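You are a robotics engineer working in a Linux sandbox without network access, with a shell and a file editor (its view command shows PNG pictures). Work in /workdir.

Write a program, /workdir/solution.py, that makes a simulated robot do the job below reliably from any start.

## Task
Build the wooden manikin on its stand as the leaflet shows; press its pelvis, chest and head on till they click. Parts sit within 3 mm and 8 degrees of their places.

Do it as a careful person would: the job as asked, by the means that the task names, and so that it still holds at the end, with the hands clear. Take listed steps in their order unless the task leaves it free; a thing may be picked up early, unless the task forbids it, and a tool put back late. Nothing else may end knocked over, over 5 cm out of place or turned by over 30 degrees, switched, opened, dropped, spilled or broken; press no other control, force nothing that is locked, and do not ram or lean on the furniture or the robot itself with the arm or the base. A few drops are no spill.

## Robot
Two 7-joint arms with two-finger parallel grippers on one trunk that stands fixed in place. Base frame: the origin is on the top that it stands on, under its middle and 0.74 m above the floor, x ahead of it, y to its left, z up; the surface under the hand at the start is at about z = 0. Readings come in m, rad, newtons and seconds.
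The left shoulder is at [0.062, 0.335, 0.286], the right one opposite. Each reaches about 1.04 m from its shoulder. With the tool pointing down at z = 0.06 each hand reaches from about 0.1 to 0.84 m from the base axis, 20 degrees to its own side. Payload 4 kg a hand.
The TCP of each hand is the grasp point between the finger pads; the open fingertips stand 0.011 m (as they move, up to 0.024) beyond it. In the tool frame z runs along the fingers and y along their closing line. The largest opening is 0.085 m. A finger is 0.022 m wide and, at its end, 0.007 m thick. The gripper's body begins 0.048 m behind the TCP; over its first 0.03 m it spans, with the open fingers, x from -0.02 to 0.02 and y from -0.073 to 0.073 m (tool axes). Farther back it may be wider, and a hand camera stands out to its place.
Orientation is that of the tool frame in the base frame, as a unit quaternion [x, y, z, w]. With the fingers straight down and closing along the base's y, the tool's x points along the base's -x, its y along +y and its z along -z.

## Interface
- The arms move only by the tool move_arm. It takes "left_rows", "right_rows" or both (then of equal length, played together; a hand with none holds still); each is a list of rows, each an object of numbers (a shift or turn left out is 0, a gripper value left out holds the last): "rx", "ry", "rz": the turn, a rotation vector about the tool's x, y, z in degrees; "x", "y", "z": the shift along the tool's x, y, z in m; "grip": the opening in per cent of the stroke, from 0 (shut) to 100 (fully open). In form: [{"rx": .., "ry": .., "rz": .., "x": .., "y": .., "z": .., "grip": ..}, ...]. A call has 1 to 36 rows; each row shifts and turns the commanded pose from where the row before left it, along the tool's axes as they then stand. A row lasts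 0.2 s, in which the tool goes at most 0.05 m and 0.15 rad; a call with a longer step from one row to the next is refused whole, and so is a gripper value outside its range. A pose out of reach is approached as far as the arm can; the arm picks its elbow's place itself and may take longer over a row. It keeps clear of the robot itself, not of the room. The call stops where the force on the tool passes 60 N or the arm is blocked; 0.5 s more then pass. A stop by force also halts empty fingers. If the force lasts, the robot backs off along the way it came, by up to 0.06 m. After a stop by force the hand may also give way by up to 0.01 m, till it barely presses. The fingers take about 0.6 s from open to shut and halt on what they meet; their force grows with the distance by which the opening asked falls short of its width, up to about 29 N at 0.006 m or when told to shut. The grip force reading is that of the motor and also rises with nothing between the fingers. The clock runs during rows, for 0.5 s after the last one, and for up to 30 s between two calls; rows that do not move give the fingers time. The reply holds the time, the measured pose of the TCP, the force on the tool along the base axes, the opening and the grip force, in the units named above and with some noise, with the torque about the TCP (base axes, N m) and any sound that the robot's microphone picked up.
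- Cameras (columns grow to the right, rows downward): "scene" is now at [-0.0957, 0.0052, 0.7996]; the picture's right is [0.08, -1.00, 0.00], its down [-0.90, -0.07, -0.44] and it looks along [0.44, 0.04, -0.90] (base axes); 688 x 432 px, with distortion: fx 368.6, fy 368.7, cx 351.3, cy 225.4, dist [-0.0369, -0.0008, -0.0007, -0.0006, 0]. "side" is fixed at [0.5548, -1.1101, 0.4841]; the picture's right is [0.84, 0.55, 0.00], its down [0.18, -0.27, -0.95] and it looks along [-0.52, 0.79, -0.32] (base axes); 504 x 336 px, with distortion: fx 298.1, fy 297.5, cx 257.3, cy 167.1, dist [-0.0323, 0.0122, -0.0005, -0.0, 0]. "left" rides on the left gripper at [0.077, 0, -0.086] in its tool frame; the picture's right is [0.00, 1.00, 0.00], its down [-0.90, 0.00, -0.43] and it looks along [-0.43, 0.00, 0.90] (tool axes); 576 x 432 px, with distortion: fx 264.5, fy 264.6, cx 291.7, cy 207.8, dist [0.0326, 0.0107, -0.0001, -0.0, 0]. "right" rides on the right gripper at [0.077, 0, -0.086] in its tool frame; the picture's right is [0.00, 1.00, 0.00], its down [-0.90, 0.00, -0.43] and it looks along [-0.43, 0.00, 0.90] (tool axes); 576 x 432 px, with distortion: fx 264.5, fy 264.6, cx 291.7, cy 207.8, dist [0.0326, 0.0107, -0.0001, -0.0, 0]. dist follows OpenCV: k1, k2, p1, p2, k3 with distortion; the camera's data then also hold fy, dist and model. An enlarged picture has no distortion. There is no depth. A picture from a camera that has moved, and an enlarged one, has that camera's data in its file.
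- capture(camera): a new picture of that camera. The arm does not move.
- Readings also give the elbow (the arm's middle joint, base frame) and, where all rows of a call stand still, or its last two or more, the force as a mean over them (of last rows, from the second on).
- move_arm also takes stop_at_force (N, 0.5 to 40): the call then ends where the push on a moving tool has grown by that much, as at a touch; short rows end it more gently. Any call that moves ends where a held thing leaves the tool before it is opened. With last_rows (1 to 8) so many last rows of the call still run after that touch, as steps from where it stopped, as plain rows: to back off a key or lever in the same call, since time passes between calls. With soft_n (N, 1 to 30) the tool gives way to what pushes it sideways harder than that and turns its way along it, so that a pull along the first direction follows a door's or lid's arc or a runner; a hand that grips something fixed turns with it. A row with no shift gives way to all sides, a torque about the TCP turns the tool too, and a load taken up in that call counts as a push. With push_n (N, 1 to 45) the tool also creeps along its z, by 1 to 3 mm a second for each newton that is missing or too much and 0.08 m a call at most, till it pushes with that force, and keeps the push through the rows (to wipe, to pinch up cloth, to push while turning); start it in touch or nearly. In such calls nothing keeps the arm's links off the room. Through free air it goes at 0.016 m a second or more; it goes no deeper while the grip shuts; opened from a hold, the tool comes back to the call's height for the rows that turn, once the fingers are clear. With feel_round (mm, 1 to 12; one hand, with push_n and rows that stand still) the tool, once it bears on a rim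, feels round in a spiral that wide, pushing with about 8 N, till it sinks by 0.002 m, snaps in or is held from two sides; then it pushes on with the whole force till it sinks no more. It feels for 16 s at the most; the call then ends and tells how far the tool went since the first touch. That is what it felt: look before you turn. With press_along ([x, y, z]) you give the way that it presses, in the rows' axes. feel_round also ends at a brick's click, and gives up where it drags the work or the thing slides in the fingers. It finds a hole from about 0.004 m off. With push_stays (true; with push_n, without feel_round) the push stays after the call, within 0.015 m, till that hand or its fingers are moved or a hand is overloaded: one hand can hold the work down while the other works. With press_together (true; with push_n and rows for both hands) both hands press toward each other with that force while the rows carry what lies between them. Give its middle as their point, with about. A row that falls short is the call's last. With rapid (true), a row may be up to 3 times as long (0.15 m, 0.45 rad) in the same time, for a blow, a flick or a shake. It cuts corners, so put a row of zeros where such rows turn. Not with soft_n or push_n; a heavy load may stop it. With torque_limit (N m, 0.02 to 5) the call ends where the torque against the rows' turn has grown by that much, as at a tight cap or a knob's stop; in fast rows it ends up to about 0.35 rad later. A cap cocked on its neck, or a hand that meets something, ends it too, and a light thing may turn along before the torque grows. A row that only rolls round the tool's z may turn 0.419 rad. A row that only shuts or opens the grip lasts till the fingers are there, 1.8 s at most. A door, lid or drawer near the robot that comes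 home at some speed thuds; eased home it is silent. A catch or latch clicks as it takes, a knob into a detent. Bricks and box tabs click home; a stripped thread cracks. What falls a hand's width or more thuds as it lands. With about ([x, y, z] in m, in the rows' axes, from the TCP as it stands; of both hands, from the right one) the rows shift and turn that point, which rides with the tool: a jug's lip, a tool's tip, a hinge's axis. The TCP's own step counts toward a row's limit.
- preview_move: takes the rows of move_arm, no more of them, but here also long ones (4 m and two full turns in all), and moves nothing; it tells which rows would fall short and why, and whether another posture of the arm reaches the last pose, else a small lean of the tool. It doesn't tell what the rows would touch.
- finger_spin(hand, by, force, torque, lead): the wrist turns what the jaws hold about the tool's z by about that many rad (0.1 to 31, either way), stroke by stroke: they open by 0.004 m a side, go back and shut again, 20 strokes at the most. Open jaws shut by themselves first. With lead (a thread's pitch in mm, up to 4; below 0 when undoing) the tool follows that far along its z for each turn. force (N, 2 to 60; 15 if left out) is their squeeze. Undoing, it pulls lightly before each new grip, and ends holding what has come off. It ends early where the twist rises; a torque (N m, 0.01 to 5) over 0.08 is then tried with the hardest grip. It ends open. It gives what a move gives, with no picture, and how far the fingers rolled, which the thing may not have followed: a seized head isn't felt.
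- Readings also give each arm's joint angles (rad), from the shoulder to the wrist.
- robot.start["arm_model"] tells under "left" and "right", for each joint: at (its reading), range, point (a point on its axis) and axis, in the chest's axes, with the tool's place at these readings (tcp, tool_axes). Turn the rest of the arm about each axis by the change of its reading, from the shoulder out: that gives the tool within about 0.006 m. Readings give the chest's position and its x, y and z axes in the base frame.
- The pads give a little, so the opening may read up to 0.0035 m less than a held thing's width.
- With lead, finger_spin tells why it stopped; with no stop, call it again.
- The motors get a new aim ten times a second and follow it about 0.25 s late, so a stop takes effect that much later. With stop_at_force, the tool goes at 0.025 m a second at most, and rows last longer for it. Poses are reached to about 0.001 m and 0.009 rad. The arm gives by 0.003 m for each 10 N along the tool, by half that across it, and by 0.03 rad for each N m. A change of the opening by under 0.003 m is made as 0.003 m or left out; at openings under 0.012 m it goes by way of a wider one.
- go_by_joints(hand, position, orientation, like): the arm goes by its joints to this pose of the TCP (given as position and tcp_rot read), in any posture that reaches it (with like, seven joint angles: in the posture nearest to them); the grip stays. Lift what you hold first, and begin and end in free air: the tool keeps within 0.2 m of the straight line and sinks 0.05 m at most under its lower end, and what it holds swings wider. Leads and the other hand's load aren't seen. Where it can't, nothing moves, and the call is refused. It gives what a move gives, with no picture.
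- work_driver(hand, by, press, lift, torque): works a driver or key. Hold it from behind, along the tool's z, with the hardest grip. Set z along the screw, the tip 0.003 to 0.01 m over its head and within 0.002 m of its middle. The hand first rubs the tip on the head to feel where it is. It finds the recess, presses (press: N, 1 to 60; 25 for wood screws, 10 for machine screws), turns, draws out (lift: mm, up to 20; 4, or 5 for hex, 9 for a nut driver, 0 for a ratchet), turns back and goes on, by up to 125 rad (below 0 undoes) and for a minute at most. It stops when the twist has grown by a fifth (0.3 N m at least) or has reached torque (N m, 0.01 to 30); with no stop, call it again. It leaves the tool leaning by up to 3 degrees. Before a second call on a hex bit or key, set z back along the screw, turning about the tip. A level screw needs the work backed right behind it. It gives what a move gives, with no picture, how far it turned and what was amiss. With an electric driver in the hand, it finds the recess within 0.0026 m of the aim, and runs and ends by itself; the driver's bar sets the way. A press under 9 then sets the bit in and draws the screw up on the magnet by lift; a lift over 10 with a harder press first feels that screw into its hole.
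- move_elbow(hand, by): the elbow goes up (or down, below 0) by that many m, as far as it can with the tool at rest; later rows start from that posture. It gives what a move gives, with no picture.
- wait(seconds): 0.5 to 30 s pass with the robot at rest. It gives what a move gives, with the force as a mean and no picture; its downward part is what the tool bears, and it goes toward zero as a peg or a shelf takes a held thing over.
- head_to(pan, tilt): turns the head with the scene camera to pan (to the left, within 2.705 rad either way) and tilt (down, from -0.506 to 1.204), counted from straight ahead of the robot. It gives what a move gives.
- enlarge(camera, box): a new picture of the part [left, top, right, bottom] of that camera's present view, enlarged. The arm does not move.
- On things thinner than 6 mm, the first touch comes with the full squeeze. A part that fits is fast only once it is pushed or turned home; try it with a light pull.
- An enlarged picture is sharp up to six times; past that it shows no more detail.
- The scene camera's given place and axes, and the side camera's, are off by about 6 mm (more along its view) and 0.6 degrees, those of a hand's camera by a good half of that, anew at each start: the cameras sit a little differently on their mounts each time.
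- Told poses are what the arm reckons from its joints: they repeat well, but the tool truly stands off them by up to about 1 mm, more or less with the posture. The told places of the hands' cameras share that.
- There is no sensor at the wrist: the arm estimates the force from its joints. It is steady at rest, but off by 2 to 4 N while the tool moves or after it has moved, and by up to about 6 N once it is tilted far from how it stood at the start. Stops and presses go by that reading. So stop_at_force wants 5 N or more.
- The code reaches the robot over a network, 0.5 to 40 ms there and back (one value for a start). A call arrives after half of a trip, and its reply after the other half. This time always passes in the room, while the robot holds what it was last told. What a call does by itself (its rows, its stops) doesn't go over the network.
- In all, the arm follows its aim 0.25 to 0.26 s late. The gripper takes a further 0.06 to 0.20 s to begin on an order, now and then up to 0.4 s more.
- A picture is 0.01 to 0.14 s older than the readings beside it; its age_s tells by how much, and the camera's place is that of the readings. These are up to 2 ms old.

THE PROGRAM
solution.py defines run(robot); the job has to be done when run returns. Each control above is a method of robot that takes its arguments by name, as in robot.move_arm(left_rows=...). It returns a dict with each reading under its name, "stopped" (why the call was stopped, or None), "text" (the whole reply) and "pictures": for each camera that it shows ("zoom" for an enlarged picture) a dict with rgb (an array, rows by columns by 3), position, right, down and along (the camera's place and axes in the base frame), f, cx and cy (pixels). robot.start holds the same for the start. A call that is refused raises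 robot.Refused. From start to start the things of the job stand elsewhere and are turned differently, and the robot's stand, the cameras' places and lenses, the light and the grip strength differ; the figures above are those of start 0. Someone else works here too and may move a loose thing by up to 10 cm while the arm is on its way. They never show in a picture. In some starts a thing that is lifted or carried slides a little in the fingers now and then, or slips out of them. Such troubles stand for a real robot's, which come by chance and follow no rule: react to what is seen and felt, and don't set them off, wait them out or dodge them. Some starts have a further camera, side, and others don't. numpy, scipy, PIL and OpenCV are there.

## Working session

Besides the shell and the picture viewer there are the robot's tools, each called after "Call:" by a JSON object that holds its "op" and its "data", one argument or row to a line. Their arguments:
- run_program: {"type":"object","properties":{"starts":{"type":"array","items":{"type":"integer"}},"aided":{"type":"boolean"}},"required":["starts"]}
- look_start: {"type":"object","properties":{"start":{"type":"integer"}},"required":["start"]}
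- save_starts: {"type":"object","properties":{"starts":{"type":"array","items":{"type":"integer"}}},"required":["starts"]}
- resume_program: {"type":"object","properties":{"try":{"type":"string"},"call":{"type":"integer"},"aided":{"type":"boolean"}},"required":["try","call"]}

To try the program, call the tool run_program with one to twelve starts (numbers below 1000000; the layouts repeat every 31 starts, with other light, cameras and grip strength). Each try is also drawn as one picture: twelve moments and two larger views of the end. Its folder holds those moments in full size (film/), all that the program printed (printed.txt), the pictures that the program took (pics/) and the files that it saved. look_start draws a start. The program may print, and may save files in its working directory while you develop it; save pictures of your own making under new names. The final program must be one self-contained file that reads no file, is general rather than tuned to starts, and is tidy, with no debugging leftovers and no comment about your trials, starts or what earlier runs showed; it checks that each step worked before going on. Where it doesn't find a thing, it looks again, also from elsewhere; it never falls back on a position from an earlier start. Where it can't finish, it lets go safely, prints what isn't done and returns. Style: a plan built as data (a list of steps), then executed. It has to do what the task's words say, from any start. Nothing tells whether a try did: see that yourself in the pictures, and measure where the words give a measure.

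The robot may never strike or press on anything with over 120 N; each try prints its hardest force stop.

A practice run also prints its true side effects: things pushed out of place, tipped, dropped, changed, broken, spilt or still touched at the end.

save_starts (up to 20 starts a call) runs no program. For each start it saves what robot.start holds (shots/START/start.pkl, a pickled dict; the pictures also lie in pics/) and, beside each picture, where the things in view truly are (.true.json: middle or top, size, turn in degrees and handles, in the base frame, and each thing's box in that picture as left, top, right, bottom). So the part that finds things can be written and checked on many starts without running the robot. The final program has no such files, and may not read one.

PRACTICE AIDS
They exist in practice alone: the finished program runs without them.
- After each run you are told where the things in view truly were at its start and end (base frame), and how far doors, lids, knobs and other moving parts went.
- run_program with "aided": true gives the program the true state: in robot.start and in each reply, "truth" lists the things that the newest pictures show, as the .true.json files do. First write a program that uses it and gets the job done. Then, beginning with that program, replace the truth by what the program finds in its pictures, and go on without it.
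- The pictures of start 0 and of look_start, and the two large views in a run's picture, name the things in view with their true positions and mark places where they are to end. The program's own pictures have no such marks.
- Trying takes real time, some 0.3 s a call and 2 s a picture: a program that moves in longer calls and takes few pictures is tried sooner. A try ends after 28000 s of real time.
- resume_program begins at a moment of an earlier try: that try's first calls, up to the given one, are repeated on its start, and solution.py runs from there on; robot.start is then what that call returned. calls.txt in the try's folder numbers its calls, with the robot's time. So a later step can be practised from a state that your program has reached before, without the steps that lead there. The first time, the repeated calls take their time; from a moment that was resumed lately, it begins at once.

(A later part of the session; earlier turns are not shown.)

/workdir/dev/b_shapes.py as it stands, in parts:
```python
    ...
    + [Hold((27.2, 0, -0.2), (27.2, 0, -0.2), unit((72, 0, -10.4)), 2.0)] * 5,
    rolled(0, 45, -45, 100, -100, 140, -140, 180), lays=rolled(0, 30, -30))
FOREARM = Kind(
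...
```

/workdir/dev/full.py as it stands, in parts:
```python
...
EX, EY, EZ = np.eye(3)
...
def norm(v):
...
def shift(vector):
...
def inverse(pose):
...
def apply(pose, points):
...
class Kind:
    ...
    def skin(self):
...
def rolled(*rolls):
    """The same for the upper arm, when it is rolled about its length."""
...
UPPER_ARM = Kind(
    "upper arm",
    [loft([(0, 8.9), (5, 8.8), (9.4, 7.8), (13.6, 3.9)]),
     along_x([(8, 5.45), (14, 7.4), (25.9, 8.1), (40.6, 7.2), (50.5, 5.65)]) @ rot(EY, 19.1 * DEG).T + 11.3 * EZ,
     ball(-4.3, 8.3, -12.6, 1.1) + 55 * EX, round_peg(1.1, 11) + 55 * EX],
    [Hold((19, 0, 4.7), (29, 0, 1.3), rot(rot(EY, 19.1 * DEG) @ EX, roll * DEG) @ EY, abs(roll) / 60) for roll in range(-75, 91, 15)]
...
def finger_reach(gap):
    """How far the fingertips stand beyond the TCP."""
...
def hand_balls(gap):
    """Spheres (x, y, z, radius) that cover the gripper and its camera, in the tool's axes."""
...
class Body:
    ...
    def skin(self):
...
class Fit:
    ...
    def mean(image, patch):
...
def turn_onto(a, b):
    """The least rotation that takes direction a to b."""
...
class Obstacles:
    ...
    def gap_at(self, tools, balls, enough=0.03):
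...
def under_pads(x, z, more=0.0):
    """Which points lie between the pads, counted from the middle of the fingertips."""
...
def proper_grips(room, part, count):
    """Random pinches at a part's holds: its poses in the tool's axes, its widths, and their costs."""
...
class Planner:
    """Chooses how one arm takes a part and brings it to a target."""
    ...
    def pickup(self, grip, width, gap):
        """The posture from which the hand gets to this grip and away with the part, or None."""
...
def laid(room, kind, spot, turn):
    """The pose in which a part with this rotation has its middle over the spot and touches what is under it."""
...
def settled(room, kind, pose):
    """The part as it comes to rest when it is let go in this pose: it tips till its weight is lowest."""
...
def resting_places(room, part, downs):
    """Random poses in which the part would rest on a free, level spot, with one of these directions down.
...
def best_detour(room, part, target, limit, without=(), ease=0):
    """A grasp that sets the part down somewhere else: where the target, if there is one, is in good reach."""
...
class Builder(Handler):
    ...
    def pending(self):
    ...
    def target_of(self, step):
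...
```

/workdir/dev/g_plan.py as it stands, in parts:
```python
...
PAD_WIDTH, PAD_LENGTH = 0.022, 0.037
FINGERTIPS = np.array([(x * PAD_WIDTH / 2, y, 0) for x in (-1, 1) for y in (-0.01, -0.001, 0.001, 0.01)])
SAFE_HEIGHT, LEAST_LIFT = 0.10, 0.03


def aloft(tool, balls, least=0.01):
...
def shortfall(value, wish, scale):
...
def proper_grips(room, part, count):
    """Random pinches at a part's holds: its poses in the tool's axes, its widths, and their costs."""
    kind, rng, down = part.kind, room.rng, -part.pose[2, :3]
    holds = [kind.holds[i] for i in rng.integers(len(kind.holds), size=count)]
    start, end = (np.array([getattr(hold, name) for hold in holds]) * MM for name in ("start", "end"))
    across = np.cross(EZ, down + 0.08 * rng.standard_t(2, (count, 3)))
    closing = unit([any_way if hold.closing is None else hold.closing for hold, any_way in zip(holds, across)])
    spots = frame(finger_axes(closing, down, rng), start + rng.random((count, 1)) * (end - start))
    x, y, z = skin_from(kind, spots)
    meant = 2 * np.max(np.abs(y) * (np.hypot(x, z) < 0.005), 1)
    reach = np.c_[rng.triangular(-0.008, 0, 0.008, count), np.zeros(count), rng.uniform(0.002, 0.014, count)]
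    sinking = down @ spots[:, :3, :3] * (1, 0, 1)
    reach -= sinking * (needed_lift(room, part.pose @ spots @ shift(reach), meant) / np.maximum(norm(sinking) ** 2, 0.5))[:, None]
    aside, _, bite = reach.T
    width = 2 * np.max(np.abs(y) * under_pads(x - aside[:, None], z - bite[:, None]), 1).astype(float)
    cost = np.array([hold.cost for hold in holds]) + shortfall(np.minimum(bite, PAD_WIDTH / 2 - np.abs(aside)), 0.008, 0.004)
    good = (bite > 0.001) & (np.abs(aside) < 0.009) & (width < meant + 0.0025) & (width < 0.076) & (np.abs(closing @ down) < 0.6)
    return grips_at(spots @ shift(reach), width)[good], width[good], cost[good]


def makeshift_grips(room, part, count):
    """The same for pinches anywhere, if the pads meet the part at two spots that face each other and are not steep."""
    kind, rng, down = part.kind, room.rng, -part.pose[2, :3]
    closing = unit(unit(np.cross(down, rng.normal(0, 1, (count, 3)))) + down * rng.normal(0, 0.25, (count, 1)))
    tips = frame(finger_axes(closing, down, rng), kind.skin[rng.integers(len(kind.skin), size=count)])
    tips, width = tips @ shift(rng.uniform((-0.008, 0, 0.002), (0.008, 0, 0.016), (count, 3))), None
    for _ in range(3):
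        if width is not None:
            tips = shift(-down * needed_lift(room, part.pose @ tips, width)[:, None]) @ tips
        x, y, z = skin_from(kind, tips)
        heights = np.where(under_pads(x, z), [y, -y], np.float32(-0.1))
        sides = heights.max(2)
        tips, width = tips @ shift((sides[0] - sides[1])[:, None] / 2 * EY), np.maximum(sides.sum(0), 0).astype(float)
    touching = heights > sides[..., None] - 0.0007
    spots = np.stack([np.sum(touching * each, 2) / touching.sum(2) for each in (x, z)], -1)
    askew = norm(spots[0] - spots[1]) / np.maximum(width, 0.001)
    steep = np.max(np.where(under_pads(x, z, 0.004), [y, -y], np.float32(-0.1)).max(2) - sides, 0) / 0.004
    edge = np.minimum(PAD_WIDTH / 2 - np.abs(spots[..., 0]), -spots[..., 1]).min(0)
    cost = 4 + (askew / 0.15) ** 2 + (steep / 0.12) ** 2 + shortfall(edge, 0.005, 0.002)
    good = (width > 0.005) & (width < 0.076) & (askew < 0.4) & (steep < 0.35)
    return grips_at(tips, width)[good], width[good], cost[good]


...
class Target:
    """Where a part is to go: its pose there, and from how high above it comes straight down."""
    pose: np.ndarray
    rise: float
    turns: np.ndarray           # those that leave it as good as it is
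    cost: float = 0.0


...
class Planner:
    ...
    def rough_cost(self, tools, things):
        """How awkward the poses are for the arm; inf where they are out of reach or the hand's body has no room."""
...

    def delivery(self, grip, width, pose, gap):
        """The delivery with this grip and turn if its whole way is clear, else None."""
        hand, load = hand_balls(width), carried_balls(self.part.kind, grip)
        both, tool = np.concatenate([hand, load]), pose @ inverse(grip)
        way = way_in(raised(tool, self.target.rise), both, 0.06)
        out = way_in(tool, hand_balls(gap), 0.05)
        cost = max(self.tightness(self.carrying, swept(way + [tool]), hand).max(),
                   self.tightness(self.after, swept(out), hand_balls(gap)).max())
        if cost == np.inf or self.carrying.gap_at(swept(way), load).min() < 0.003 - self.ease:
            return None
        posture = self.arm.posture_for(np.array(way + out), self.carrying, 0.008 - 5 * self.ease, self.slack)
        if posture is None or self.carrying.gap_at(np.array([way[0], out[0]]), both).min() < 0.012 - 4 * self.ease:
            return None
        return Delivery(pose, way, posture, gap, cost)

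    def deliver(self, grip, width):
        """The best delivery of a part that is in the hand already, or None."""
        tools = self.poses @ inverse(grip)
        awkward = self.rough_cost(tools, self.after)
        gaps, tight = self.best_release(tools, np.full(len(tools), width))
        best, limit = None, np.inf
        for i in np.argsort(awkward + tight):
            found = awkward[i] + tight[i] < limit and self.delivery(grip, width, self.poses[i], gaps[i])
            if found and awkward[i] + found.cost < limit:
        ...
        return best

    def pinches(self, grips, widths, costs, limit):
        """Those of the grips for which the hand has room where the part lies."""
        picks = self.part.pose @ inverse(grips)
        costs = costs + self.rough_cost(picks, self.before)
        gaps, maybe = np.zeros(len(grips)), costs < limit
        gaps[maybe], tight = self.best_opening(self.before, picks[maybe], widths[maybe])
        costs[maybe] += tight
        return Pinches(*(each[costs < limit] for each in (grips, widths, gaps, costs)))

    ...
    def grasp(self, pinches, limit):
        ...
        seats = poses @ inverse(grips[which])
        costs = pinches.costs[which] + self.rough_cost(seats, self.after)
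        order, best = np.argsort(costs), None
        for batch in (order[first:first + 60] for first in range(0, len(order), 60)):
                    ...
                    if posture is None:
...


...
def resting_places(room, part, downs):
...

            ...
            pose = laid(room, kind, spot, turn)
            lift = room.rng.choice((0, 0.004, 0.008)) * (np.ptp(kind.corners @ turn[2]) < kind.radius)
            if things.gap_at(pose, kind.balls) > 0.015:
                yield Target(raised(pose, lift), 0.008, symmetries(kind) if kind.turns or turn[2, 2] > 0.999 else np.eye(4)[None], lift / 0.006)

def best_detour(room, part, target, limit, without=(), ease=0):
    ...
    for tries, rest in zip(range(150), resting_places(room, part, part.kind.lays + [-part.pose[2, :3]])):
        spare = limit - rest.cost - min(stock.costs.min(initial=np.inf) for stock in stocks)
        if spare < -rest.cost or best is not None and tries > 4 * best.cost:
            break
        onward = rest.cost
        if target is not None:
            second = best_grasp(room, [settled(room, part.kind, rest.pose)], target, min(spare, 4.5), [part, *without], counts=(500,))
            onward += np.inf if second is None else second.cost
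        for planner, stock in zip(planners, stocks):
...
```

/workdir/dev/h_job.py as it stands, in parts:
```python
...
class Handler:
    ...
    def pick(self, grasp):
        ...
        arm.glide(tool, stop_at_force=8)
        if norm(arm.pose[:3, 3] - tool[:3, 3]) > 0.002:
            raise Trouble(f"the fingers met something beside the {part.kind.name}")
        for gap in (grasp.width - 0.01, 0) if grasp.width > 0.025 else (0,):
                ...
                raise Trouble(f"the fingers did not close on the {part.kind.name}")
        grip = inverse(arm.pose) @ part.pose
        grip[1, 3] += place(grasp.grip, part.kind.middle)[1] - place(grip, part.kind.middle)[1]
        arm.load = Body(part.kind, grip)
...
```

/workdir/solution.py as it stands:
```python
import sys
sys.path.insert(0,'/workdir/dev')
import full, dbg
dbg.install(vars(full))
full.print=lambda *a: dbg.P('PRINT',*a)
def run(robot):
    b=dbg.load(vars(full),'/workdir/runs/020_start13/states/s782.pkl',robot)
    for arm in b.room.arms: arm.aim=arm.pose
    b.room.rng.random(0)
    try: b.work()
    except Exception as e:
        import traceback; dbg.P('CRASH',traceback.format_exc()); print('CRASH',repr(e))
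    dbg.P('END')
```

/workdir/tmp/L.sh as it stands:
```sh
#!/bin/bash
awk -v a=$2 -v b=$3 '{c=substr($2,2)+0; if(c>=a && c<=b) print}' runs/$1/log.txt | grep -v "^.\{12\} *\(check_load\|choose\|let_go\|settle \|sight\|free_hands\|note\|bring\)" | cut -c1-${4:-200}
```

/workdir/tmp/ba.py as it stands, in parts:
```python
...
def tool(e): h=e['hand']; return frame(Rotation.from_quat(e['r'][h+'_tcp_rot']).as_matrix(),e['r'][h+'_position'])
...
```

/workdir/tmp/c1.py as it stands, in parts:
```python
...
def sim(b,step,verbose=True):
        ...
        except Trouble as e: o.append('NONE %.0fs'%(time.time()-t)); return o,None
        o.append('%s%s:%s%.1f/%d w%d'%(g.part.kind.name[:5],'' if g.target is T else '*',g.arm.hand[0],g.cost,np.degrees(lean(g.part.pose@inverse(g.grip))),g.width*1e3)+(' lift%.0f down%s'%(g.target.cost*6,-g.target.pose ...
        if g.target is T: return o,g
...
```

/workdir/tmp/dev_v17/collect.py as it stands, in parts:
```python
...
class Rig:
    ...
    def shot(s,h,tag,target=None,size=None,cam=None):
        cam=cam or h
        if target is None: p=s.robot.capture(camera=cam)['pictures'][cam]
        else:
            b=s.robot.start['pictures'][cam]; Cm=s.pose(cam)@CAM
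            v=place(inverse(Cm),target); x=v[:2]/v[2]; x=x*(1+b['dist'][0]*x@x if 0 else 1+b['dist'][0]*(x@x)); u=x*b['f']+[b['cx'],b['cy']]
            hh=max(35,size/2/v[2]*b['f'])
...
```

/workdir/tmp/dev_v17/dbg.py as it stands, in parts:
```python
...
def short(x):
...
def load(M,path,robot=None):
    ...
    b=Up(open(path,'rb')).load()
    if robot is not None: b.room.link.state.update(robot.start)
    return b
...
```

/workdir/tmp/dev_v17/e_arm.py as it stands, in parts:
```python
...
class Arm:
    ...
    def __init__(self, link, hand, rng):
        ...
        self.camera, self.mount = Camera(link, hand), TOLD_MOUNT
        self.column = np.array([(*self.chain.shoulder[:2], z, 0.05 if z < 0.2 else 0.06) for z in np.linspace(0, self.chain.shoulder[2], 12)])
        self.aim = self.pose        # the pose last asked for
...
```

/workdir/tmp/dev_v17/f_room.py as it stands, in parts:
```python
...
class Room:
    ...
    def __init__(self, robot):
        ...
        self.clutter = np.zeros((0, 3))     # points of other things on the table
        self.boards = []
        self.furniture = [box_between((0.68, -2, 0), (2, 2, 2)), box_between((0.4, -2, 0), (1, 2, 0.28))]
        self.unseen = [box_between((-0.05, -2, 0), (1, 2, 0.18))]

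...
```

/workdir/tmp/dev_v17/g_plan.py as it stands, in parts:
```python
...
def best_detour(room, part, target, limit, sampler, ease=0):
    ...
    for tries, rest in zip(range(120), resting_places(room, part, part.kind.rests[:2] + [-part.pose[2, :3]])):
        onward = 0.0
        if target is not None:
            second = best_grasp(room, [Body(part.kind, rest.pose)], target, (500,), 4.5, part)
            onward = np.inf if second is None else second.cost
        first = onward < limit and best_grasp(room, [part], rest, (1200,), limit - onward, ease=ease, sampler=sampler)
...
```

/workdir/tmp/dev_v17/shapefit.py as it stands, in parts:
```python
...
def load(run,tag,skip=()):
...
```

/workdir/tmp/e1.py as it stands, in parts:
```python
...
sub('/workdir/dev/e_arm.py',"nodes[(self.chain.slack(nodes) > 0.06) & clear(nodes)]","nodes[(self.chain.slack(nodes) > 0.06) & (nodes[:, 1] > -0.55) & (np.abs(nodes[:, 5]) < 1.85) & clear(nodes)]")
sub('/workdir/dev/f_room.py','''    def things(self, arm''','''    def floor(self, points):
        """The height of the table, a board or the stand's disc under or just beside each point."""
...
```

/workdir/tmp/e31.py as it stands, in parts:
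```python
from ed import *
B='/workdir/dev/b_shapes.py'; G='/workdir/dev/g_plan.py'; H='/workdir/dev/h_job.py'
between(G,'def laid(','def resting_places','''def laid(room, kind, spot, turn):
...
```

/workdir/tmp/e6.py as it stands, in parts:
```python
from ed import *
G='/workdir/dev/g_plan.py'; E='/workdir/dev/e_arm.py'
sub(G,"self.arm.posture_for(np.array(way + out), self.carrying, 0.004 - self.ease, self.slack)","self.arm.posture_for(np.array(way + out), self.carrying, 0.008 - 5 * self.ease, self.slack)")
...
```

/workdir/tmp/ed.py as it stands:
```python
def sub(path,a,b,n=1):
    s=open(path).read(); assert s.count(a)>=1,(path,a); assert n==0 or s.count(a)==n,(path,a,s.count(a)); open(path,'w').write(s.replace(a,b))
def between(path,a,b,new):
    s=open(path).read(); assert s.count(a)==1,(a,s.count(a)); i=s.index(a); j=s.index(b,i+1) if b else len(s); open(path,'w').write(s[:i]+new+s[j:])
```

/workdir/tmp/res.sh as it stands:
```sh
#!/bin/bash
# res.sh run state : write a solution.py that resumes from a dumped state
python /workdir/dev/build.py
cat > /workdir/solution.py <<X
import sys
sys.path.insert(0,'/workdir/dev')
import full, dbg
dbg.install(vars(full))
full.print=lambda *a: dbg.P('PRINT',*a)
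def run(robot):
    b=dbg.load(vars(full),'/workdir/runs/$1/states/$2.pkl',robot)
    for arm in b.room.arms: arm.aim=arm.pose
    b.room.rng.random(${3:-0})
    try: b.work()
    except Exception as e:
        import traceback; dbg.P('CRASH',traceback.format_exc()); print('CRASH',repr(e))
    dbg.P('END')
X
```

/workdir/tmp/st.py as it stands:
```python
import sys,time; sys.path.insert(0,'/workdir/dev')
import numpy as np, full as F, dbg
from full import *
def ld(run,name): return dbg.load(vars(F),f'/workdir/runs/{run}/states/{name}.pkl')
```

```bash
cd /workdir; grep -v "locate\|measure" runs/021_start13/log.txt | grep "pick G\|PRINT\|fit_load\|set_down\|SLID\|NOVIEW\|pick upper" | cut -c1-200; tmp/res.sh 020_start11 s697
```

```text
  408 c0     pick G(left upper arm@[ 176.44 -320.59    9.6 ] w17.1 gap31.1 cost9.7 z[-0.27 -0.52 -0.81] rise8)
  416 c7      fit1 pick upper arm d[-0.5  0.2  0.6] r[-0.1  0.5  0. ] 228-1/234,214-2/221 a0.98 
  419 c15      fit2 fit_load upper arm d[-0.4  0.1 -0. ] r[-2.6  0.9 -1.3] 77-0/92 a0.93 
  419 c15    set_down left 
  422 c19       fit3 fit_load upper arm d[-0.3  0.1  0.2] r[-1.   1.7 -0.7] 88-2/96 a0.92 
  425 c26     fit4 set_down upper arm d[ 4.7  2.  -1.8] r[-11.8  27.9   1.1] 236-0/240,236-0/239 a0.99 
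  431 c26    pick G(left upper arm@[418.95 116.78   9.19] w16.0 gap21.0 cost8.7 z[ 0.24  0.33 -0.91] rise8)
  435 c33     fit5 pick upper arm d[ 0.3 -0.4 -0.2] r[ 0.9 -1.2  0. ] 203-3/213,169-2/189 a0.97 
  439 c41      fit6 fit_load upper arm d[0.1 0.2 1. ] r[-0.8  0.1  0.2] 105-1/106 a0.94 
  439 c41    set_down left 
  444 c46       fit7 fit_load upper arm d[0.1 0.1 0.1] r[-0.   0.1  0. ] 107-0/107 a0.95 
  447 c53     fit8 set_down upper arm d[ 1.4  1.1 -0.3] r[ 3.8  0.9 -0.8] 0-109/203,7-130/223 a0.05 
  447 c53     fit9 set_down ALT1/2 upper arm d[-0.8 -0.9 -3.1] r[ 5.  -4.2  0.8] 7-104/194,9-121/213 a0.09 
  447 c53   PRINT Trouble at 'put on the right upper arm': the upper arm did not stay as it was set down.
  482 c86    pick G(right upper arm@[ 346.42 -114.74    5.57] w72.7 gap77.7 cost7.8 z[-0.1   0.79 -0.61] rise8)
  490 c94     fit21 pick upper arm d[-0.4 -0.8  1.8] r[2.  1.7 0.5] 232-1/240,212-18/239 a0.95 
  493 c103     fit22 fit_load upper arm d[ 0.6  0.1 -0.1] r[-0.5 -3.1 -0.2] 218-0/223 a0.97 
  493 c103   set_down right 
  498 c108      fit23 fit_load upper arm d[ 0.3  0.1 -0.6] r[0.8 0.3 0.3] 213-1/219 a0.97 
  500 c115    fit24 set_down upper arm d[ 0.   0.7 -4.3] r[-3.8 -6.7  6.6] 22-100/236,8-125/236 a0.13 
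  500 c115    fit25 set_down ALT1/2 upper arm d[ 4.8  5.1 -2.4] r[-21.8  14.8   2.4] 226-1/231,217-4/226 a0.98 
  501 c115   pick G(left upper arm@[392.48 -17.34   7.89] w16.1 gap30.1 cost1.4 z[ 0.03  0.05 -1.  ] rise16)
  506 c125    fit26 pick upper arm d[-0.1 -0.   0.4] r[-0.   0.3  0.6] 198-3/201,196-0/196 a0.98 
  508 c133     fit27 fit_load upper arm d[0.  0.3 0.2] r[ 2.4 -0.4  0.1] 106-1/112 a0.94 
  514 c137      fit28 fit_load upper arm d[ 0.3  0.1 -0.4] r[ 1.1  0.7 -0.4] 43-1/47 a0.88 
  544 c188   pick G(left forearm@[ 277.45 -318.76   50.92] w15.0 gap20.0 cost0.7 z[-0.27 -0.22 -0.94] rise17)
  552 c203     fit36 fit_load forearm d[ 0.5  0.7 -0.6] r[ 0.9 -0.   0.1] 56-5/63 a0.85 
  554 c206      fit37 fit_load forearm d[ 0.2  0.  -0.2] r[-0.2 -0.1  0.2] 60-3/64 a0.88 
  579 c241   pick G(left forearm@[ 285.98 -249.28   51.76] w15.0 gap20.0 cost0.6 z[-0.   -0.01 -1.  ] rise17)
  584 c257     fit45 fit_load forearm d[-0.2  0.2  0.2] r[-0.1  0.3  0.7] 69-0/106 a0.93 
  587 c261      fit46 fit_load forearm d[-0.6  0.   0.8] r[ 0.   0.3 -0.2] 80-0/112 a0.93 
  619 c308  PRINT The manikin is built.
2311 lines
```

Call:
{"op": "resume_program", "data": {
  "try": "020_start11",
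  "call": 697
}}

```text
start 11: the program ran to its end; ended at 1821 s after 333 calls; force stops 0; side effects: none; picture: runs/022_start11/film.png
truly, at the start (base frame, m): manikin foot middle [0.394, 0.199, 0.016], turned -26.0 degrees; manikin shin middle [0.423, -0.149, 0.036], turned -176.0 degrees; manikin thigh middle [0.176, 0.313, 0.036], turned -177.0 degrees; manikin foot middle [0.404, 0.006, 0.016], turned 22.0 degrees; manikin shin middle [0.145, -0.077, 0.036], turned 106.0 degrees; manikin thigh middle [0.273, -0.379, 0.05], turned -79.0 degrees; manikin waist middle [0.144, 0.165, 0.009], turned -59.0 degrees; manikin upper arm middle [0.252, 0.313, 0.008], turned -23.0 degrees; manikin forearm middle [0.246, -0.266, 0.052], turned -111.0 degrees; manikin upper arm middle [0.147, -0.344, 0.015], turned -80.0 degrees; manikin forearm middle [0.22, -0.331, 0.052], turned -111.0 degrees; manikin pelvis middle [0.116, 0.206, 0.013], turned -42.0 degrees; manikin chest middle [0.122, -0.192, 0.017], turned 33.0 degrees; manikin head middle [0.421, -0.068, 0.014], turned 55.0 degrees; peg board middle [0.283, 0.18, 0.021], turned -90.0 degrees; manikin leaflet middle [0.595, -0.058, 0.133], turned -87.0 degrees
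truly, at the end (base frame, m): manikin foot middle [0.241, 0.008, 0.026], turned -90.0 degrees; manikin shin middle [0.25, -0.027, 0.067], turned -87.0 degrees; manikin thigh middle [0.25, -0.027, 0.128], turned 143.0 degrees; manikin foot middle [0.241, -0.027, 0.026], turned -89.0 degrees; manikin shin middle [0.25, 0.007, 0.067], turned 123.0 degrees; manikin thigh middle [0.25, 0.007, 0.128], turned 23.0 degrees; manikin waist middle [0.25, -0.01, 0.198], turned -96.0 degrees; manikin upper arm middle [0.25, -0.075, 0.245], turned -90.0 degrees; manikin forearm middle [0.246, -0.266, 0.052], turned -111.0 degrees; manikin upper arm middle [0.131, -0.353, 0.014], turned -114.0 degrees; manikin forearm middle [0.375, -0.116, 0.038], turned -109.0 degrees; manikin pelvis middle [0.25, -0.01, 0.188], turned -90.0 degrees; manikin chest middle [0.25, -0.01, 0.243], turned -90.0 degrees; manikin head middle [0.25, -0.01, 0.289], turned 49.0 degrees; acrylic pane middle [0.33, -0.68, 0.053], turned -90.0 degrees; window mount middle [0.37, -0.68, 0.053], turned -90.0 degrees
```

```bash
cd /workdir; grep -v "locate\|measure" runs/022_start11/log.txt | cut -c1-220 | head -50
```

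```text
  258 c0    put put on the right upper arm
  258 c0     choose put on the right upper arm  
  263 c0     pick G(right upper arm@[ 146.09 -343.19   15.86] w17.5 gap22.5 cost8.0 z[ 0.04 -0.78 -0.62] rise8)
  268 c8      fit1 pick upper arm d[-0.1 -0.2  0.1] r[ 0.7 -1.2 -0. ] 133-12/152,104-17/129 a0.87 
  268 c10        ODD ["right hand out of reach, approached as far as the arm can: row 2 (row 2: the arm would meet the robot's body; short by 0.01 m and 0.0 rad)"]
  268 c10       > move_arm right {'stop_at_force': 8} None [] pos [ 135.1 -294.7   50. ] F [-1.   3.7 -3.5]
  268 c10     !! Trouble the fingers met something beside the upper arm
  268 c10   PRINT Trouble at 'put on the right upper arm': the fingers met something beside the upper arm.
  268 c10   recover
  268 c10    free_hands
  269 c13    review
  273 c18    survey 
  297 c49    found 3 of 3 views 16 []
  297 c49   put put on the right upper arm
  297 c49    choose put on the right upper arm  
  305 c49    pick G(left upper arm@[ 146.01 -342.95   15.83] w17.5 gap22.5 cost7.0 z[ 0.02 -0.79 -0.62] rise8)
  311 c58     fit13 pick upper arm d[0.3 0.6 0.2] r[ 0.8 -1.9  0.1] 135-13/152,105-17/129 a0.87 
  312 c60        ODD ["left hand out of reach, approached as far as the arm can: row 2 (row 2: the arm would meet the robot's body; short by 0.01 m and 0.0 rad)"]
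  312 c60       > move_arm left {'stop_at_force': 8} None [] pos [ 136.4 -295.1   49.2] F [-1.2  3.1  1.2]
  312 c60     !! Trouble the fingers met something beside the upper arm
  312 c60   PRINT Trouble at 'put on the right upper arm': the fingers met something beside the upper arm.
  312 c60   recover
  312 c60    free_hands
  313 c63    review
  317 c69    survey 
  342 c101   found 3 of 3 views 16 []
  342 c101  put put on the right upper arm
  342 c101   choose put on the right upper arm  
  346 c101   pick G(left upper arm@[ 146.2  -342.67   15.92] w17.6 gap26.6 cost8.5 z[-0.09 -0.74 -0.67] rise8)
  353 c110    fit25 pick upper arm d[-0.   0.1  0.3] r[ 1.  -1.7 -0.2] 195-5/201,192-2/194 a0.97 
  353 c112       ODD ["left hand out of reach, approached as far as the arm can: row 2 (row 2: the arm would meet the robot's body; short by 0.005 m and 0.0 rad)"]
  353 c112      > move_arm left {'stop_at_force': 8} None [] pos [ 141.  -298.4   45.6] F [1.2 3.2 1.9]
  353 c112    !! Trouble the fingers met something beside the upper arm
  353 c112  PRINT Trouble at 'put on the right upper arm': the fingers met something beside the upper arm.
  353 c112  recover
  353 c112   free_hands
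  354 c115   review
  358 c121   survey 
  383 c150   found 3 of 3 views 16 []
  383 c150  put put on the right upper arm
  383 c150   choose put on the right upper arm  
  392 c150   pick G(right upper arm@[ 145.93 -342.83   15.77] w17.5 gap26.5 cost6.7 z[-0.05 -0.88 -0.47] rise8)
  402 c159    fit37 pick upper arm d[ 0.5 -0.6  0.6] r[ 0.8 -1.4  0.2] 123-1/125,165-1/168 a0.97 
  402 c161       ODD ["right hand out of reach, approached as far as the arm can: row 2 (row 2: the arm would meet the robot's body; short by 0.01 m and 0.0 rad)"]
  402 c161      > move_arm right {'stop_at_force': 8} None [] pos [ 137.9 -292.6   44.7] F [-0.7  2.2 -3.3]
  402 c161    !! Trouble the fingers met something beside the upper arm
  402 c161  PRINT Trouble at 'put on the right upper arm': the fingers met something beside the upper arm.
  402 c161  recover
  402 c161   free_hands
  403 c163   review
```

```bash
cd /workdir; grep -h "ODD" runs/0[12]*/log.txt | grep -o "the arm would[^;]*\|row [0-9]*: [a-z ]*" | sed 's/row [0-9]*: //' | sort | uniq -c; grep -l "robot's body" runs/0[12]*/log.txt; grep "PRINT\|pick G\|ODD" runs/022_start11/log.txt | cut -c1-200 | tail -12; cd tmp; cat > c2.py <<'E'
from st import *
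import glob,os
np.set_printoptions(precision=1,suppress=True)
for f in sorted(glob.glob('/workdir/runs/022_start11/states/t*.pkl')):
    b=dbg.load(vars(F),f); col=b.room.arms[1].chain.shoulder
    for arm in b.room.arms:
        if norm(arm.pose[:2,3]-col[:2])<0.15:
          for pose in (arm.pose,arm.aim):
            B=hand_balls(arm.gap); P=apply(pose,B[:,:3]); d=norm(P[:,:2]-col[:2])-B[:,3]; i=d.argmin()
            print(os.path.basename(f),arm.hand,'axis gap %.1f'%(d[i]*1e3),'ball',B[i]*1e3,'at z %.0f'%(P[i,2]*1e3), 'gap',arm.gap)
E
python c2.py
```

```text
     14 joint 
      6 the arm would meet the other arm
      6 the arm would meet the robot
runs/022_start11/log.txt
  402 c161       ODD ["right hand out of reach, approached as far as the arm can: row 2 (row 2: the arm would meet the robot's body; short by 0.01 m and 0.0 rad)"]
  402 c161  PRINT Trouble at 'put on the right upper arm': the fingers met something beside the upper arm.
  447 c198   pick G(left upper arm@[ 145.89 -343.09   15.53] w18.1 gap23.1 cost8.8 z[-0.05 -0.79 -0.61] rise8)
  457 c210  PRINT Trouble at 'put on the right upper arm': the fingers did not close on the upper arm.
  490 c247   pick G(left upper arm@[ 129.8  -352.94   14.65] w17.7 gap22.7 cost6.2 z[-0.23 -0.53 -0.81] rise8)
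  496 c258       ODD ["left hand out of reach, approached as far as the arm can: row 2 (row 2: the arm would meet the robot's body; short by 0.005 m and 0.0 rad)"]
  496 c258  PRINT Trouble at 'put on the right upper arm': the fingers met something beside the upper arm.
  540 c294   pick G(left forearm@[ 219.54 -330.3    52.7 ] w14.4 gap19.4 cost3.8 z[-0.07 -0.1  -0.99] rise8)
  557 c319   pick G(left upper arm@[ 129.87 -352.9    13.91] w16.1 gap21.1 cost5.5 z[-0.51 -0.27 -0.82] rise8)
  562 c328       ODD ["left hand out of reach, approached as far as the arm can: row 2 (row 2: the arm would meet the robot's body; short by 0.005 m and 0.0 rad)"]
  562 c328  PRINT Trouble at 'put on the right upper arm': the fingers met something beside the upper arm.
  566 c333  PRINT Not done: put on the right upper arm; put on the left forearm; put on the right forearm; look the figure over; take the hands away.
t10.pkl right axis gap 57.5 ball [ -9.7 -16.7  23.    1.3] at z 37 gap 0.022
t10.pkl right axis gap 54.5 ball [ -6.  -26.  -17.7  10. ] at z 49 gap 0.022
t112.pkl left axis gap 58.5 ball [ 9.7 18.9 22.7  1.3] at z 36 gap 0.0266
t112.pkl left axis gap 58.2 ball [ 9.7 18.9 22.7  1.3] at z 32 gap 0.0266
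t161.pkl right axis gap 57.3 ball [ 9.7 18.7 22.7  1.3] at z 36 gap 0.0259
t161.pkl right axis gap 55.4 ball [ 9.7 18.7 22.7  1.3] at z 31 gap 0.0259
t210.pkl left axis gap 57.2 ball [ -6.  -36.2 -26.8  10. ] at z 61 gap 0.0227
t210.pkl left axis gap 56.9 ball [ -6.  -36.2 -26.8  10. ] at z 62 gap 0.0227
t258.pkl left axis gap 55.7 ball [ -6.  -36.2 -26.8  10. ] at z 72 gap 0.0227
t258.pkl left axis gap 53.6 ball [ -6.  -36.2 -26.8  10. ] at z 67 gap 0.0227
t328.pkl left axis gap 58.0 ball [ -6.  -35.5 -26.7  10. ] at z 81 gap 0.0212
t328.pkl left axis gap 56.1 ball [  6.  -35.5 -26.7  10. ] at z 73 gap 0.0212
t60.pkl left axis gap 58.2 ball [ -9.7 -16.9  22.9   1.3] at z 36 gap 0.0227
t60.pkl left axis gap 55.3 ball [ -6.  -26.2 -17.8  10. ] at z 49 gap 0.0227
```

```bash
cd /workdir; tmp/L.sh 022_start11 198 212 | grep -v locate; sed -n 903,910p runs/022_start11/calls.txt; ls runs/022_start11/fits | sort -n | tail -3; ls runs/022_start11/film
```

```text
  435 c198   found 3 of 3 views 16 []
  435 c198  put put on the right upper arm
  447 c198   pick G(left upper arm@[ 145.89 -343.09   15.53] w18.1 gap23.1 cost8.8 z[-0.05 -0.79 -0.61] rise8)
  456 c206    fit50 pick upper arm d[ 0.8  1.  -0.1] r[ 0.8 -1.4  0.2] 130-12/143,97-16/123 a0.87 
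  457 c208      > move_arm left {'stop_at_force': 8} None [] pos [ 142.  -301.    38.7] F [0.3 4.3 1.5]
  457 c210    !! Trouble the fingers did not close on the upper arm
  457 c210  PRINT Trouble at 'put on the right upper arm': the fingers did not close on the upper arm.
  457 c210  recover
  458 c211   review
903 1533.9 s enlarge
904 1535.1 s move_arm
905 1536.4 s move_arm
906 1537.7 s move_arm
907 1539.0 s move_arm
908 1541.1 s move_arm
909 1544.0 s go_by_joints
910 1547.0 s go_by_joints
76.jpg
77.jpg
78.jpg
00_0s.png
01_53s.png
02_126s.png
03_205s.png
04_285s.png
05_439s.png
06_601s.png
07_922s.png
08_1085s.png
09_1271s.png
10_1594s.png
11_1821s.png
```

```bash
cd /workdir/tmp; cat > c3.py <<'E'
from st import *
np.set_printoptions(precision=1,suppress=True)
b=ld('022_start11','t210'); arm=b.room.arms[0]; part=[p for p in b.room.loose if p.kind is UPPER_ARM][0]
print(arm.pose*1e3); print(part.pose*1e3)
T=inverse(arm.pose)@part.pose; print(T*1e3)
w=0.018
P=apply(T,part.kind.skin)-finger_reach(w)*EZ
u=under_pads(P[:,0],P[:,2]); 
for s in (1,-1):
    y=s*P[u,1]; t=y>y.max()-0.0007; print(s,y.max()*1e3,P[u][t].mean(0)*1e3,np.ptp(P[u][t],axis=0)*1e3,part.kind.skin[u][t].mean(0)*1e3)
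print('com',apply(T,part.kind.skin).mean(0)*1e3-finger_reach(w)*EZ*1e3)
E
python c3.py
```

```text
[[   2.4  998.6  -53.1  141.9]
 [ 614.   -43.4 -788.1 -300.9]
 [-789.3  -30.7 -613.3   39. ]
 [   0.     0.     0.  1000. ]]
[[ 170.1  903.9 -392.6  142.3]
 [-979.9  113.1 -164.  -315.3]
 [-103.8  412.6  905.    17.6]
 [   0.     0.     0.  1000. ]]
[[-519.3 -254.1 -815.9    8. ]
 [ 215.5  885.  -412.7    1.7]
 [ 826.9 -390.2 -404.9   24.5]
 [   0.     0.     0.  1000. ]]
1 9.366341638032262 [ 4.5  9.2 -2. ] [2.8 0.5 3.6] [1.7 8.3 0.6]
-1 9.148948556489435 [ 3.7 -8.8 -2.5] [4.8 0.6 4.2] [-2.1 -7.2  8.9]
com [-7.3  7.1 22.3]
```

View /workdir/runs/022_start11/fits/50.jpg

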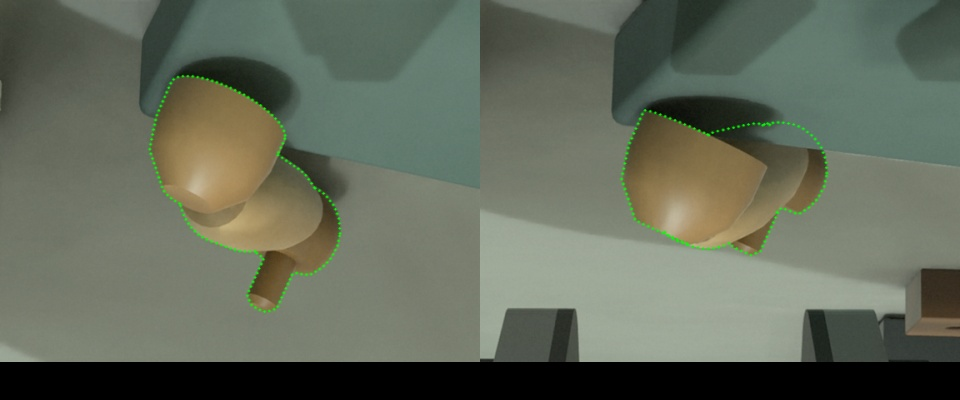

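```bash
cd /workdir/tmp; cat > e32.py <<'E'
from ed import *
G='/workdir/dev/g_plan.py'; H='/workdir/dev/h_job.py'; A='/workdir/dev/e_arm.py'; R='/workdir/dev/f_room.py'
sub(A,'0.05 if z < 0.2 else 0.06)','0.059 if z < 0.2 else 0.064)')
sub(G,'good = (width > 0.005) & (width < 0.076) & (askew < 0.4) & (steep < 0.35)','good = (width > 0.005) & (width < 0.076) & (askew < 0.4) & (steep < 0.35) & (edge > 0.003)')
sub(G,'shortfall(edge, 0.005, 0.002)','shortfall(edge, 0.007, 0.002)')
sub(G,'''    cost = np.array([hold.cost for hold in holds]) + shortfall(np.minimum(bite, PAD_WIDTH / 2 - np.abs(aside)), 0.008, 0.004)
''','''    edge = np.minimum(bite, PAD_WIDTH / 2 - np.abs(aside))
    cost = np.array([hold.cost for hold in holds]) + shortfall(edge, 0.008, 0.004) + shortfall(edge, 0.004, 0.0015)
''')
sub(G,'good = (bite > 0.001) & (np.abs(aside) < 0.009) &','good = (edge > 0.001) &')
sub(G,'''        costs = costs + self.rough_cost(picks, self.before)
''','''        costs = costs + self.rough_cost(picks, self.before)
        for missed in self.room.missed:
            change = np.abs(inverse(missed) @ picks)
            costs += 5 * ((norm(change[:, :3, 3]) < 0.02) & (change[:, 1, 1] > 0.9) & (change[:, 2, 2] > 0.9))
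''')
sub(R,'''        self.boards = []
''','''        self.boards = []
        self.missed = []                    # tool poses at which a grasp has failed
''')
sub(H,'''        if norm(arm.pose[:3, 3] - tool[:3, 3]) > 0.002:
            raise''','''        room.missed.append(tool)
        if norm(arm.pose[:3, 3] - tool[:3, 3]) > 0.002:
            raise''')
sub(H,'''        grip = inverse(arm.pose) @ part.pose
''','''        room.missed.pop()
        grip = inverse(arm.pose) @ part.pose
''')
sub(G,'''    cost: float = 0.0
''','''    drop: float = 0.0           # how far it falls when it is let go there
''')
sub(G,'''        costs = pinches.costs[which] + self.rough_cost(seats, self.after)
''','''        costs = pinches.costs[which] + self.rough_cost(seats, self.after) + self.falling(seats)
''')
sub(G,'''        awkward = self.rough_cost(tools, self.after)
''','''        awkward = self.rough_cost(tools, self.after) + self.falling(tools)
''')
sub(G,'''    def delivery(self, grip''','''    def falling(self, tools):
        """The cost of letting the part fall at the target; it is higher where the part would roll off the lower finger."""
        return self.target.drop / 0.006 * (1 + (tools[:, 2, 1] / 0.2) ** 2)

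    def delivery(self, grip''')
sub(G,'np.eye(4)[None], lift / 0.006)','np.eye(4)[None], lift)')
sub(G,'''        spare = limit - rest.cost - min(stock.costs.min(initial=np.inf) for stock in stocks)
        if spare < -rest.cost or best''','''        spare = limit - min(stock.costs.min(initial=np.inf) for stock in stocks)
        if spare < 0 or best''')
sub(G,'''        onward = rest.cost
''','''        onward = 0.0
''')
sub(G,'onward += np.inf if','onward = np.inf if')
sub('c1.py','g.target.cost*6','g.target.drop*1e3')
sub('st.py',"def ld(run,name): return dbg.load(vars(F),f'/workdir/runs/{run}/states/{name}.pkl')","def ld(run,name): return dbg.load(vars(F),f'/workdir/runs/{run}/states/{name}.pkl')")
sub('/workdir/dev/dbg.py','''    if robot is not None: b.room''','''    if not hasattr(b.room,'missed'): b.room.missed=[]
    for a in b.room.arms: a.column[:,3]=np.where(a.column[:,2]<0.2,0.059,0.064)
    if robot is not None: b.room''')
E
python e32.py; python ../dev/build.py; (python c1.py 020_start11:s697 020_start11:s749 022_start11:s247 > /tmp/o1 2>&1 &); python c1.py 020_start13:s782 020_start13:s832 020_start13:s985 021_start13:s86; sleep 20; cat /tmp/o1
```

```text
2322 lines
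020_start13:s782 [('upper arm@[ 176.44 -320.59    9.6 ]', array([0.04, 0.7 , 0.71]))]
    upper*:r8.2/31 w72 lift0 down[0.04 0.7  0.71] 52s | upper*:l7.4/11 w72 lift4 down[-0.18  0.49 -0.85] 5s | upper:r1.2/2 w16 0s
020_start13:s832 [('upper arm@[ 180.29 -324.06    7.74]', array([0.04, 0.96, 0.27]))]
    upper*:l4.9/24 w72 lift0 down[0.04 0.96 0.27] 72s | upper*:l6.7/14 w72 lift8 down[-0.18  0.49 -0.85] 4s | upper:l1.5/6 w16 0s
020_start13:s985 [('upper arm@[ 323.34 -406.08    7.52]', array([0.04, 0.96, 0.29]))]
    upper*:l3.9/20 w16 lift0 down[0.04 0.96 0.29] 37s | forea*:r0.4/0 w14 lift0 down[-0. -0. -1.] 57s | forea*:l8.6/2 w15 lift0 down[-0. -0. -1.] 44s | upper*:l2.3/2 w16 lift0 down[0.05 0.97 0.22] 38s | upper*:r6.9/42 w72 lift8 down[-0.18  0.49 -0.85] 5s | upper:r1.3/5 w16 0s
021_start13:s86 [('upper arm@[ 346.42 -114.74    5.57]', array([0.03, 0.97, 0.23]))]
    upper*:r8.6/56 w72 lift4 down[-0.18  0.49 -0.85] 5s | upper:l1.5/2 w15 0s
020_start11:s697 [('upper arm@[ 146.09 -343.19   15.86]', array([ 0.09, -0.39, -0.92]))]
    forea*:l8.9/9 w14 lift0 down[-0. -0. -1.] 6s | upper*:r7.7/43 w72 lift0 down[-0.18 -0.49 -0.85] 3s | upper:l0.9/2 w16 0s
020_start11:s749 [('upper arm@[ 125.57 -358.99   10.27]', array([ 0.06, -0.95,  0.31]))]
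    forea*:r0.6/39 w14 lift0 down[ 0.  0. -1.] 3s | NONE 2s
022_start11:s247 [('upper arm@[ 129.8  -352.94   14.65]', array([ 0.01, -0.  , -1.  ]))]
    upper*:l15.9/25 w19 lift0 down[ 0.01 -0.   -1.  ] 9s | upper:l0.8/10 w16 0s
```

```bash
cd /workdir/tmp; cat > c4.py <<'E'
from c1 import *
b=ld('020_start13','s985'); step=b.pending()[0]; room=b.room; part=[p for p in room.loose if p.kind is UPPER_ARM][0]
T=b.target_of(step); room.rng=np.random.default_rng(int(sys.argv[1]))
for _,rest in zip(range(8),resting_places(room,part,rolled(102,-102))):
    part.pose=settled(room,UPPER_ARM,rest.pose).pose; t=time.time()
    grips=proper_grips(room,part,4000); L=[]
    for arm in room.arms:
        s=Planner(room,arm,part).pinches(*grips,16); k=s.widths>0.06; L.append('%d/%d min%.1f'%(k.sum(),len(k),s.costs[k].min(initial=99)))
    g=best_detour(room,part,T,16)
    print(dbg.short(part),part.pose[:2,0],L,g and '%s %.1f w%d drop%d'%(g.arm.hand,g.cost,g.width*1e3,g.target.drop*1e3),g and -g.target.pose[2,:3],'%.0fs'%(time.time()-t),flush=True)
E
(python c4.py 1 > /tmp/o1 &) ; python c4.py 2; sleep 10; cat /tmp/o1
```

```text
upper arm@[324.03 138.35  22.44] [0.33 0.94] ['279/416 min2.6', '424/556 min2.4'] left 8.2 w72 drop8 [-0.18 -0.49 -0.85] 6s
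upper arm@[ 424.73 -234.92    8.43] [-0.61 -0.79] ['209/268 min2.5', '299/386 min2.4'] left 6.3 w72 drop8 [-0.18  0.49 -0.85] 6s
upper arm@[423.01 219.59   8.44] [-0.99  0.16] ['109/179 min3.3', '0/108 min99.0'] None None 19s
upper arm@[ 166.69 -164.44    8.45] [0.99 0.13] ['0/124 min99.0', '0/25 min99.0'] None None 18s
upper arm@[374.98  -9.75   8.44] [0.88 0.48] ['339/397 min2.3', '368/426 min2.3'] left 6.4 w72 drop4 [-0.18  0.49 -0.85] 4s
upper arm@[ 156.15 -156.58    8.42] [ 1. -0.] ['389/573 min2.5', '180/208 min3.1'] left 9.6 w72 drop0 [-0.18 -0.49 -0.85] 10s
upper arm@[412.68 319.1    8.44] [0.16 0.99] ['338/514 min2.6', '194/273 min3.3'] left 9.1 w72 drop8 [-0.18 -0.49 -0.85] 6s
upper arm@[ 156.88 -213.78    8.45] [ 1.   -0.05] ['0/54 min99.0', '0/13 min99.0'] None None 18s
upper arm@[368.52  10.77   8.45] [-0.43  0.9 ] ['201/297 min2.4', '201/302 min2.4'] None None 20s
upper arm@[415.54 -75.24   8.43] [-0.53  0.85] ['149/229 min2.3', '149/229 min2.4'] None None 20s
upper arm@[ 153.3  -247.31    8.44] [ 0.56 -0.83] ['148/262 min2.6', '56/80 min3.4'] left 7.0 w72 drop4 [-0.18  0.49 -0.85] 6s
upper arm@[420.22  47.21   8.45] [-0.83 -0.56] ['261/357 min2.4', '310/405 min2.4'] right 6.9 w72 drop8 [-0.18 -0.49 -0.85] 4s
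upper arm@[ 338.06 -214.87   22.43] [ 0.87 -0.49] ['349/444 min2.5', '272/398 min2.6'] left 7.6 w72 drop8 [-0.18  0.49 -0.85] 5s
upper arm@[419.    -5.9    8.45] [0.6 0.8] ['292/389 min2.4', '319/416 min2.3'] right 6.6 w72 drop8 [-0.18  0.49 -0.85] 4s
upper arm@[ 437.78 -294.24    8.42] [-0.71  0.71] ['38/97 min3.7', '194/311 min2.3'] None None 19s
upper arm@[151.6  193.37   8.46] [0.79 0.62] ['25/45 min3.7', '67/199 min2.7'] right 9.0 w72 drop8 [-0.18 -0.49 -0.85] 5s
```

```bash
cd /workdir/tmp; cat > c5.py <<'E'
from c1 import *
b=ld('020_start13','s985'); step=b.pending()[0]; room=b.room; part=[p for p in room.loose if p.kind is UPPER_ARM][0]
T=b.target_of(step)
for xy,d in (((368,11),(-.43,.9)),((415,-75),(-.53,.85)),((437,-294),(-.71,.71)),((423,219),(-.99,.16))):
  for roll in (102,-102):
    turn=turn_onto(rolled(roll)[0],-EZ); turn=rot(EZ,np.arctan2(d[1],d[0])-np.arctan2(turn[1,0],turn[0,0]))@turn
    part.pose=laid(room,UPPER_ARM,np.array(xy)*MM,turn)
    grips=proper_grips(room,part,4000); L=[]
    for arm in room.arms:
        P=Planner(room,arm,part); s=P.pinches(*grips,16); k=np.flatnonzero(s.widths>0.06)
        ang=np.degrees(np.arctan2(s.grips[k,2,1]*np.sign(roll),-s.grips[k,2,2]))  # finger dir in part
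        ok=np.array([P.pickup(s.grips[i],s.widths[i],s.gaps[i]) is not None for i in k[:60]])
        L.append('%d angles %s ok %d %s'%(len(k),np.percentile(ang,[0,10,50,100]).round() if len(k) else '',ok.sum(),np.sort(ang[:60][ok])[:3].round() if len(k) else ''))
    print(xy,roll,L,flush=True)
E
python c5.py
```

```text
(368, 11) 102 ['184 angles [ 91.  97. 112. 134.] ok 52 [96. 98. 99.]', '184 angles [ 91.  97. 112. 134.] ok 52 [96. 98. 99.]']
(368, 11) -102 ['172 angles [ 68.  77.  90. 113.] ok 59 [73. 74. 74.]', '172 angles [ 68.  77.  90. 113.] ok 59 [73. 74. 74.]']
(415, -75) 102 ['175 angles [ 37.  87.  99. 127.] ok 57 [84. 87. 87.]', '171 angles [ 82.  87.  99. 127.] ok 58 [84. 87. 87.]']
(415, -75) -102 ['149 angles [ 74.  80.  96. 115.] ok 58 [78. 80. 80.]', '149 angles [ 74.  80.  96. 115.] ok 58 [78. 80. 80.]']
(437, -294) 102 ['50 angles [105. 107. 115. 126.] ok 0 []', '202 angles [ 79.  82.  95. 126.] ok 59 [79. 81. 81.]']
(437, -294) -102 ['119 angles [ 70.  75.  91. 101.] ok 42 [73. 74. 76.]', '310 angles [ 70.  85. 109. 148.] ok 55 [73. 74. 76.]']
(423, 219) 102 ['101 angles [111. 133. 146. 167.] ok 60 [117. 117. 118.]', '3 angles [111. 111. 112. 113.] ok 0 []']
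(423, 219) -102 ['0 angles  ok 0 ', '0 angles  ok 0 ']
```

```bash
cd /workdir/tmp; cat > e33.py <<'E'
from ed import *
G='/workdir/dev/g_plan.py'; B='/workdir/dev/b_shapes.py'
sub(B,'lays=rolled(0, 30, -30))','lays=rolled(0, 28, -28, 42, -42))')
sub(G,'room.rng.choice((0, 0.004, 0.008))','room.rng.choice((0, 0.004, 0.008, 0.012))')
sub(G,'''        onward = 0.0
        if target is not None:
''','''        if target is None:
            onward = shortfall(planners[0].carrying.gap_at(shift(rest.pose[:3, 3]), HEADROOM, 0.08), 0.08, 0.04)
        else:
''')
sub(G,'''SAFE_HEIGHT, LEAST_LIFT = 0.10, 0.03
''','''SAFE_HEIGHT, LEAST_LIFT = 0.10, 0.03
HEADROOM = np.array([(0, 0, 0.02, 0.012), (0, 0, 0.15, 0.06)])      # what a hand needs over a part
''')
sub('c4.py','''    print(dbg.short(part),part.pose[:2,0],L''','''    if g is None:
        g2=best_detour(room,part,None,32,ease=1); print('   blind',g2.cost,g2.target.pose[:3,3]*1e3)
    print(dbg.short(part),part.pose[:2,0],L''')
E
python e33.py; python ../dev/build.py; (python c4.py 1 > /tmp/o1 &) ; python c4.py 2; sleep 10; cat /tmp/o1
```

```text
2324 lines
upper arm@[324.03 138.35  22.44] [0.33 0.94] ['279/416 min2.6', '424/556 min2.4'] right 6.8 w72 drop4 [-0.16 -0.66 -0.73] 5s
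upper arm@[ 324.77 -308.36   22.43] [-0.87  0.49] ['80/151 min2.6', '18/92 min3.4'] left 7.3 w72 drop12 [-0.16  0.66 -0.73] 5s
upper arm@[ 286.6  -192.19   22.44] [-0.95  0.31] ['232/348 min2.5', '109/182 min3.2'] left 6.6 w72 drop8 [-0.16 -0.66 -0.73] 5s
upper arm@[436.86 280.12   8.44] [ 0.91 -0.41] ['484/594 min2.3', '244/275 min2.7'] left 6.7 w72 drop8 [-0.16  0.66 -0.73] 6s
upper arm@[432.12  26.44   8.44] [0.82 0.57] ['156/245 min3.3', '188/277 min2.9'] left 8.4 w72 drop8 [-0.16 -0.66 -0.73] 5s
upper arm@[ 330.17 -232.63   22.44] [-0.36 -0.93] ['147/283 min2.5', '264/397 min2.9'] right 6.3 w72 drop8 [-0.18  0.46 -0.87] 4s
upper arm@[ 419.91 -269.22    8.44] [0.53 0.84] ['209/276 min2.5', '318/475 min2.3'] right 9.1 w72 drop0 [-0.16 -0.66 -0.73] 6s
upper arm@[ 439.47 -228.98    8.43] [ 0.96 -0.29] ['112/221 min3.0', '258/376 min2.7'] left 8.2 w72 drop0 [-0.16  0.66 -0.73] 6s
   blind 2.6526634697474263 [400.06  33.81   9.87]
upper arm@[368.52  10.77   8.45] [-0.43  0.9 ] ['201/297 min2.4', '201/302 min2.4'] None None 21s
   blind 3.195009329203545 [416.3  -14.12   9.69]
upper arm@[373.24 -15.39   8.45] [-0.38 -0.93] ['0/121 min99.0', '0/110 min99.0'] None None 21s
upper arm@[ 157.23 -155.03    8.45] [-0.38 -0.92] ['328/397 min2.5', '19/20 min4.0'] left 5.9 w72 drop4 [-0.16  0.66 -0.73] 4s
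upper arm@[ 326.59 -216.33   22.45] [-0.46  0.89] ['308/393 min2.7', '238/376 min2.8'] left 6.6 w72 drop8 [-0.16 -0.66 -0.73] 4s
```

```bash
cd /workdir/tmp; cat > e34.py <<'E'
from ed import *
G='/workdir/dev/g_plan.py'
sub(G,'HEADROOM, 0.08), 0.08, 0.04)','HEADROOM, 0.12), 0.12, 0.035)')
sub(G,'HEADROOM = np.array([(0, 0, 0.02, 0.012), (0, 0, 0.15, 0.06)])      # what a hand needs over a part','HEADROOM = np.array([(0, 0, 0.2, 0.06)])        # where a hand is that takes a part')
E
python e34.py; ./res.sh 020_start11 s697
```

```text
2324 lines
```

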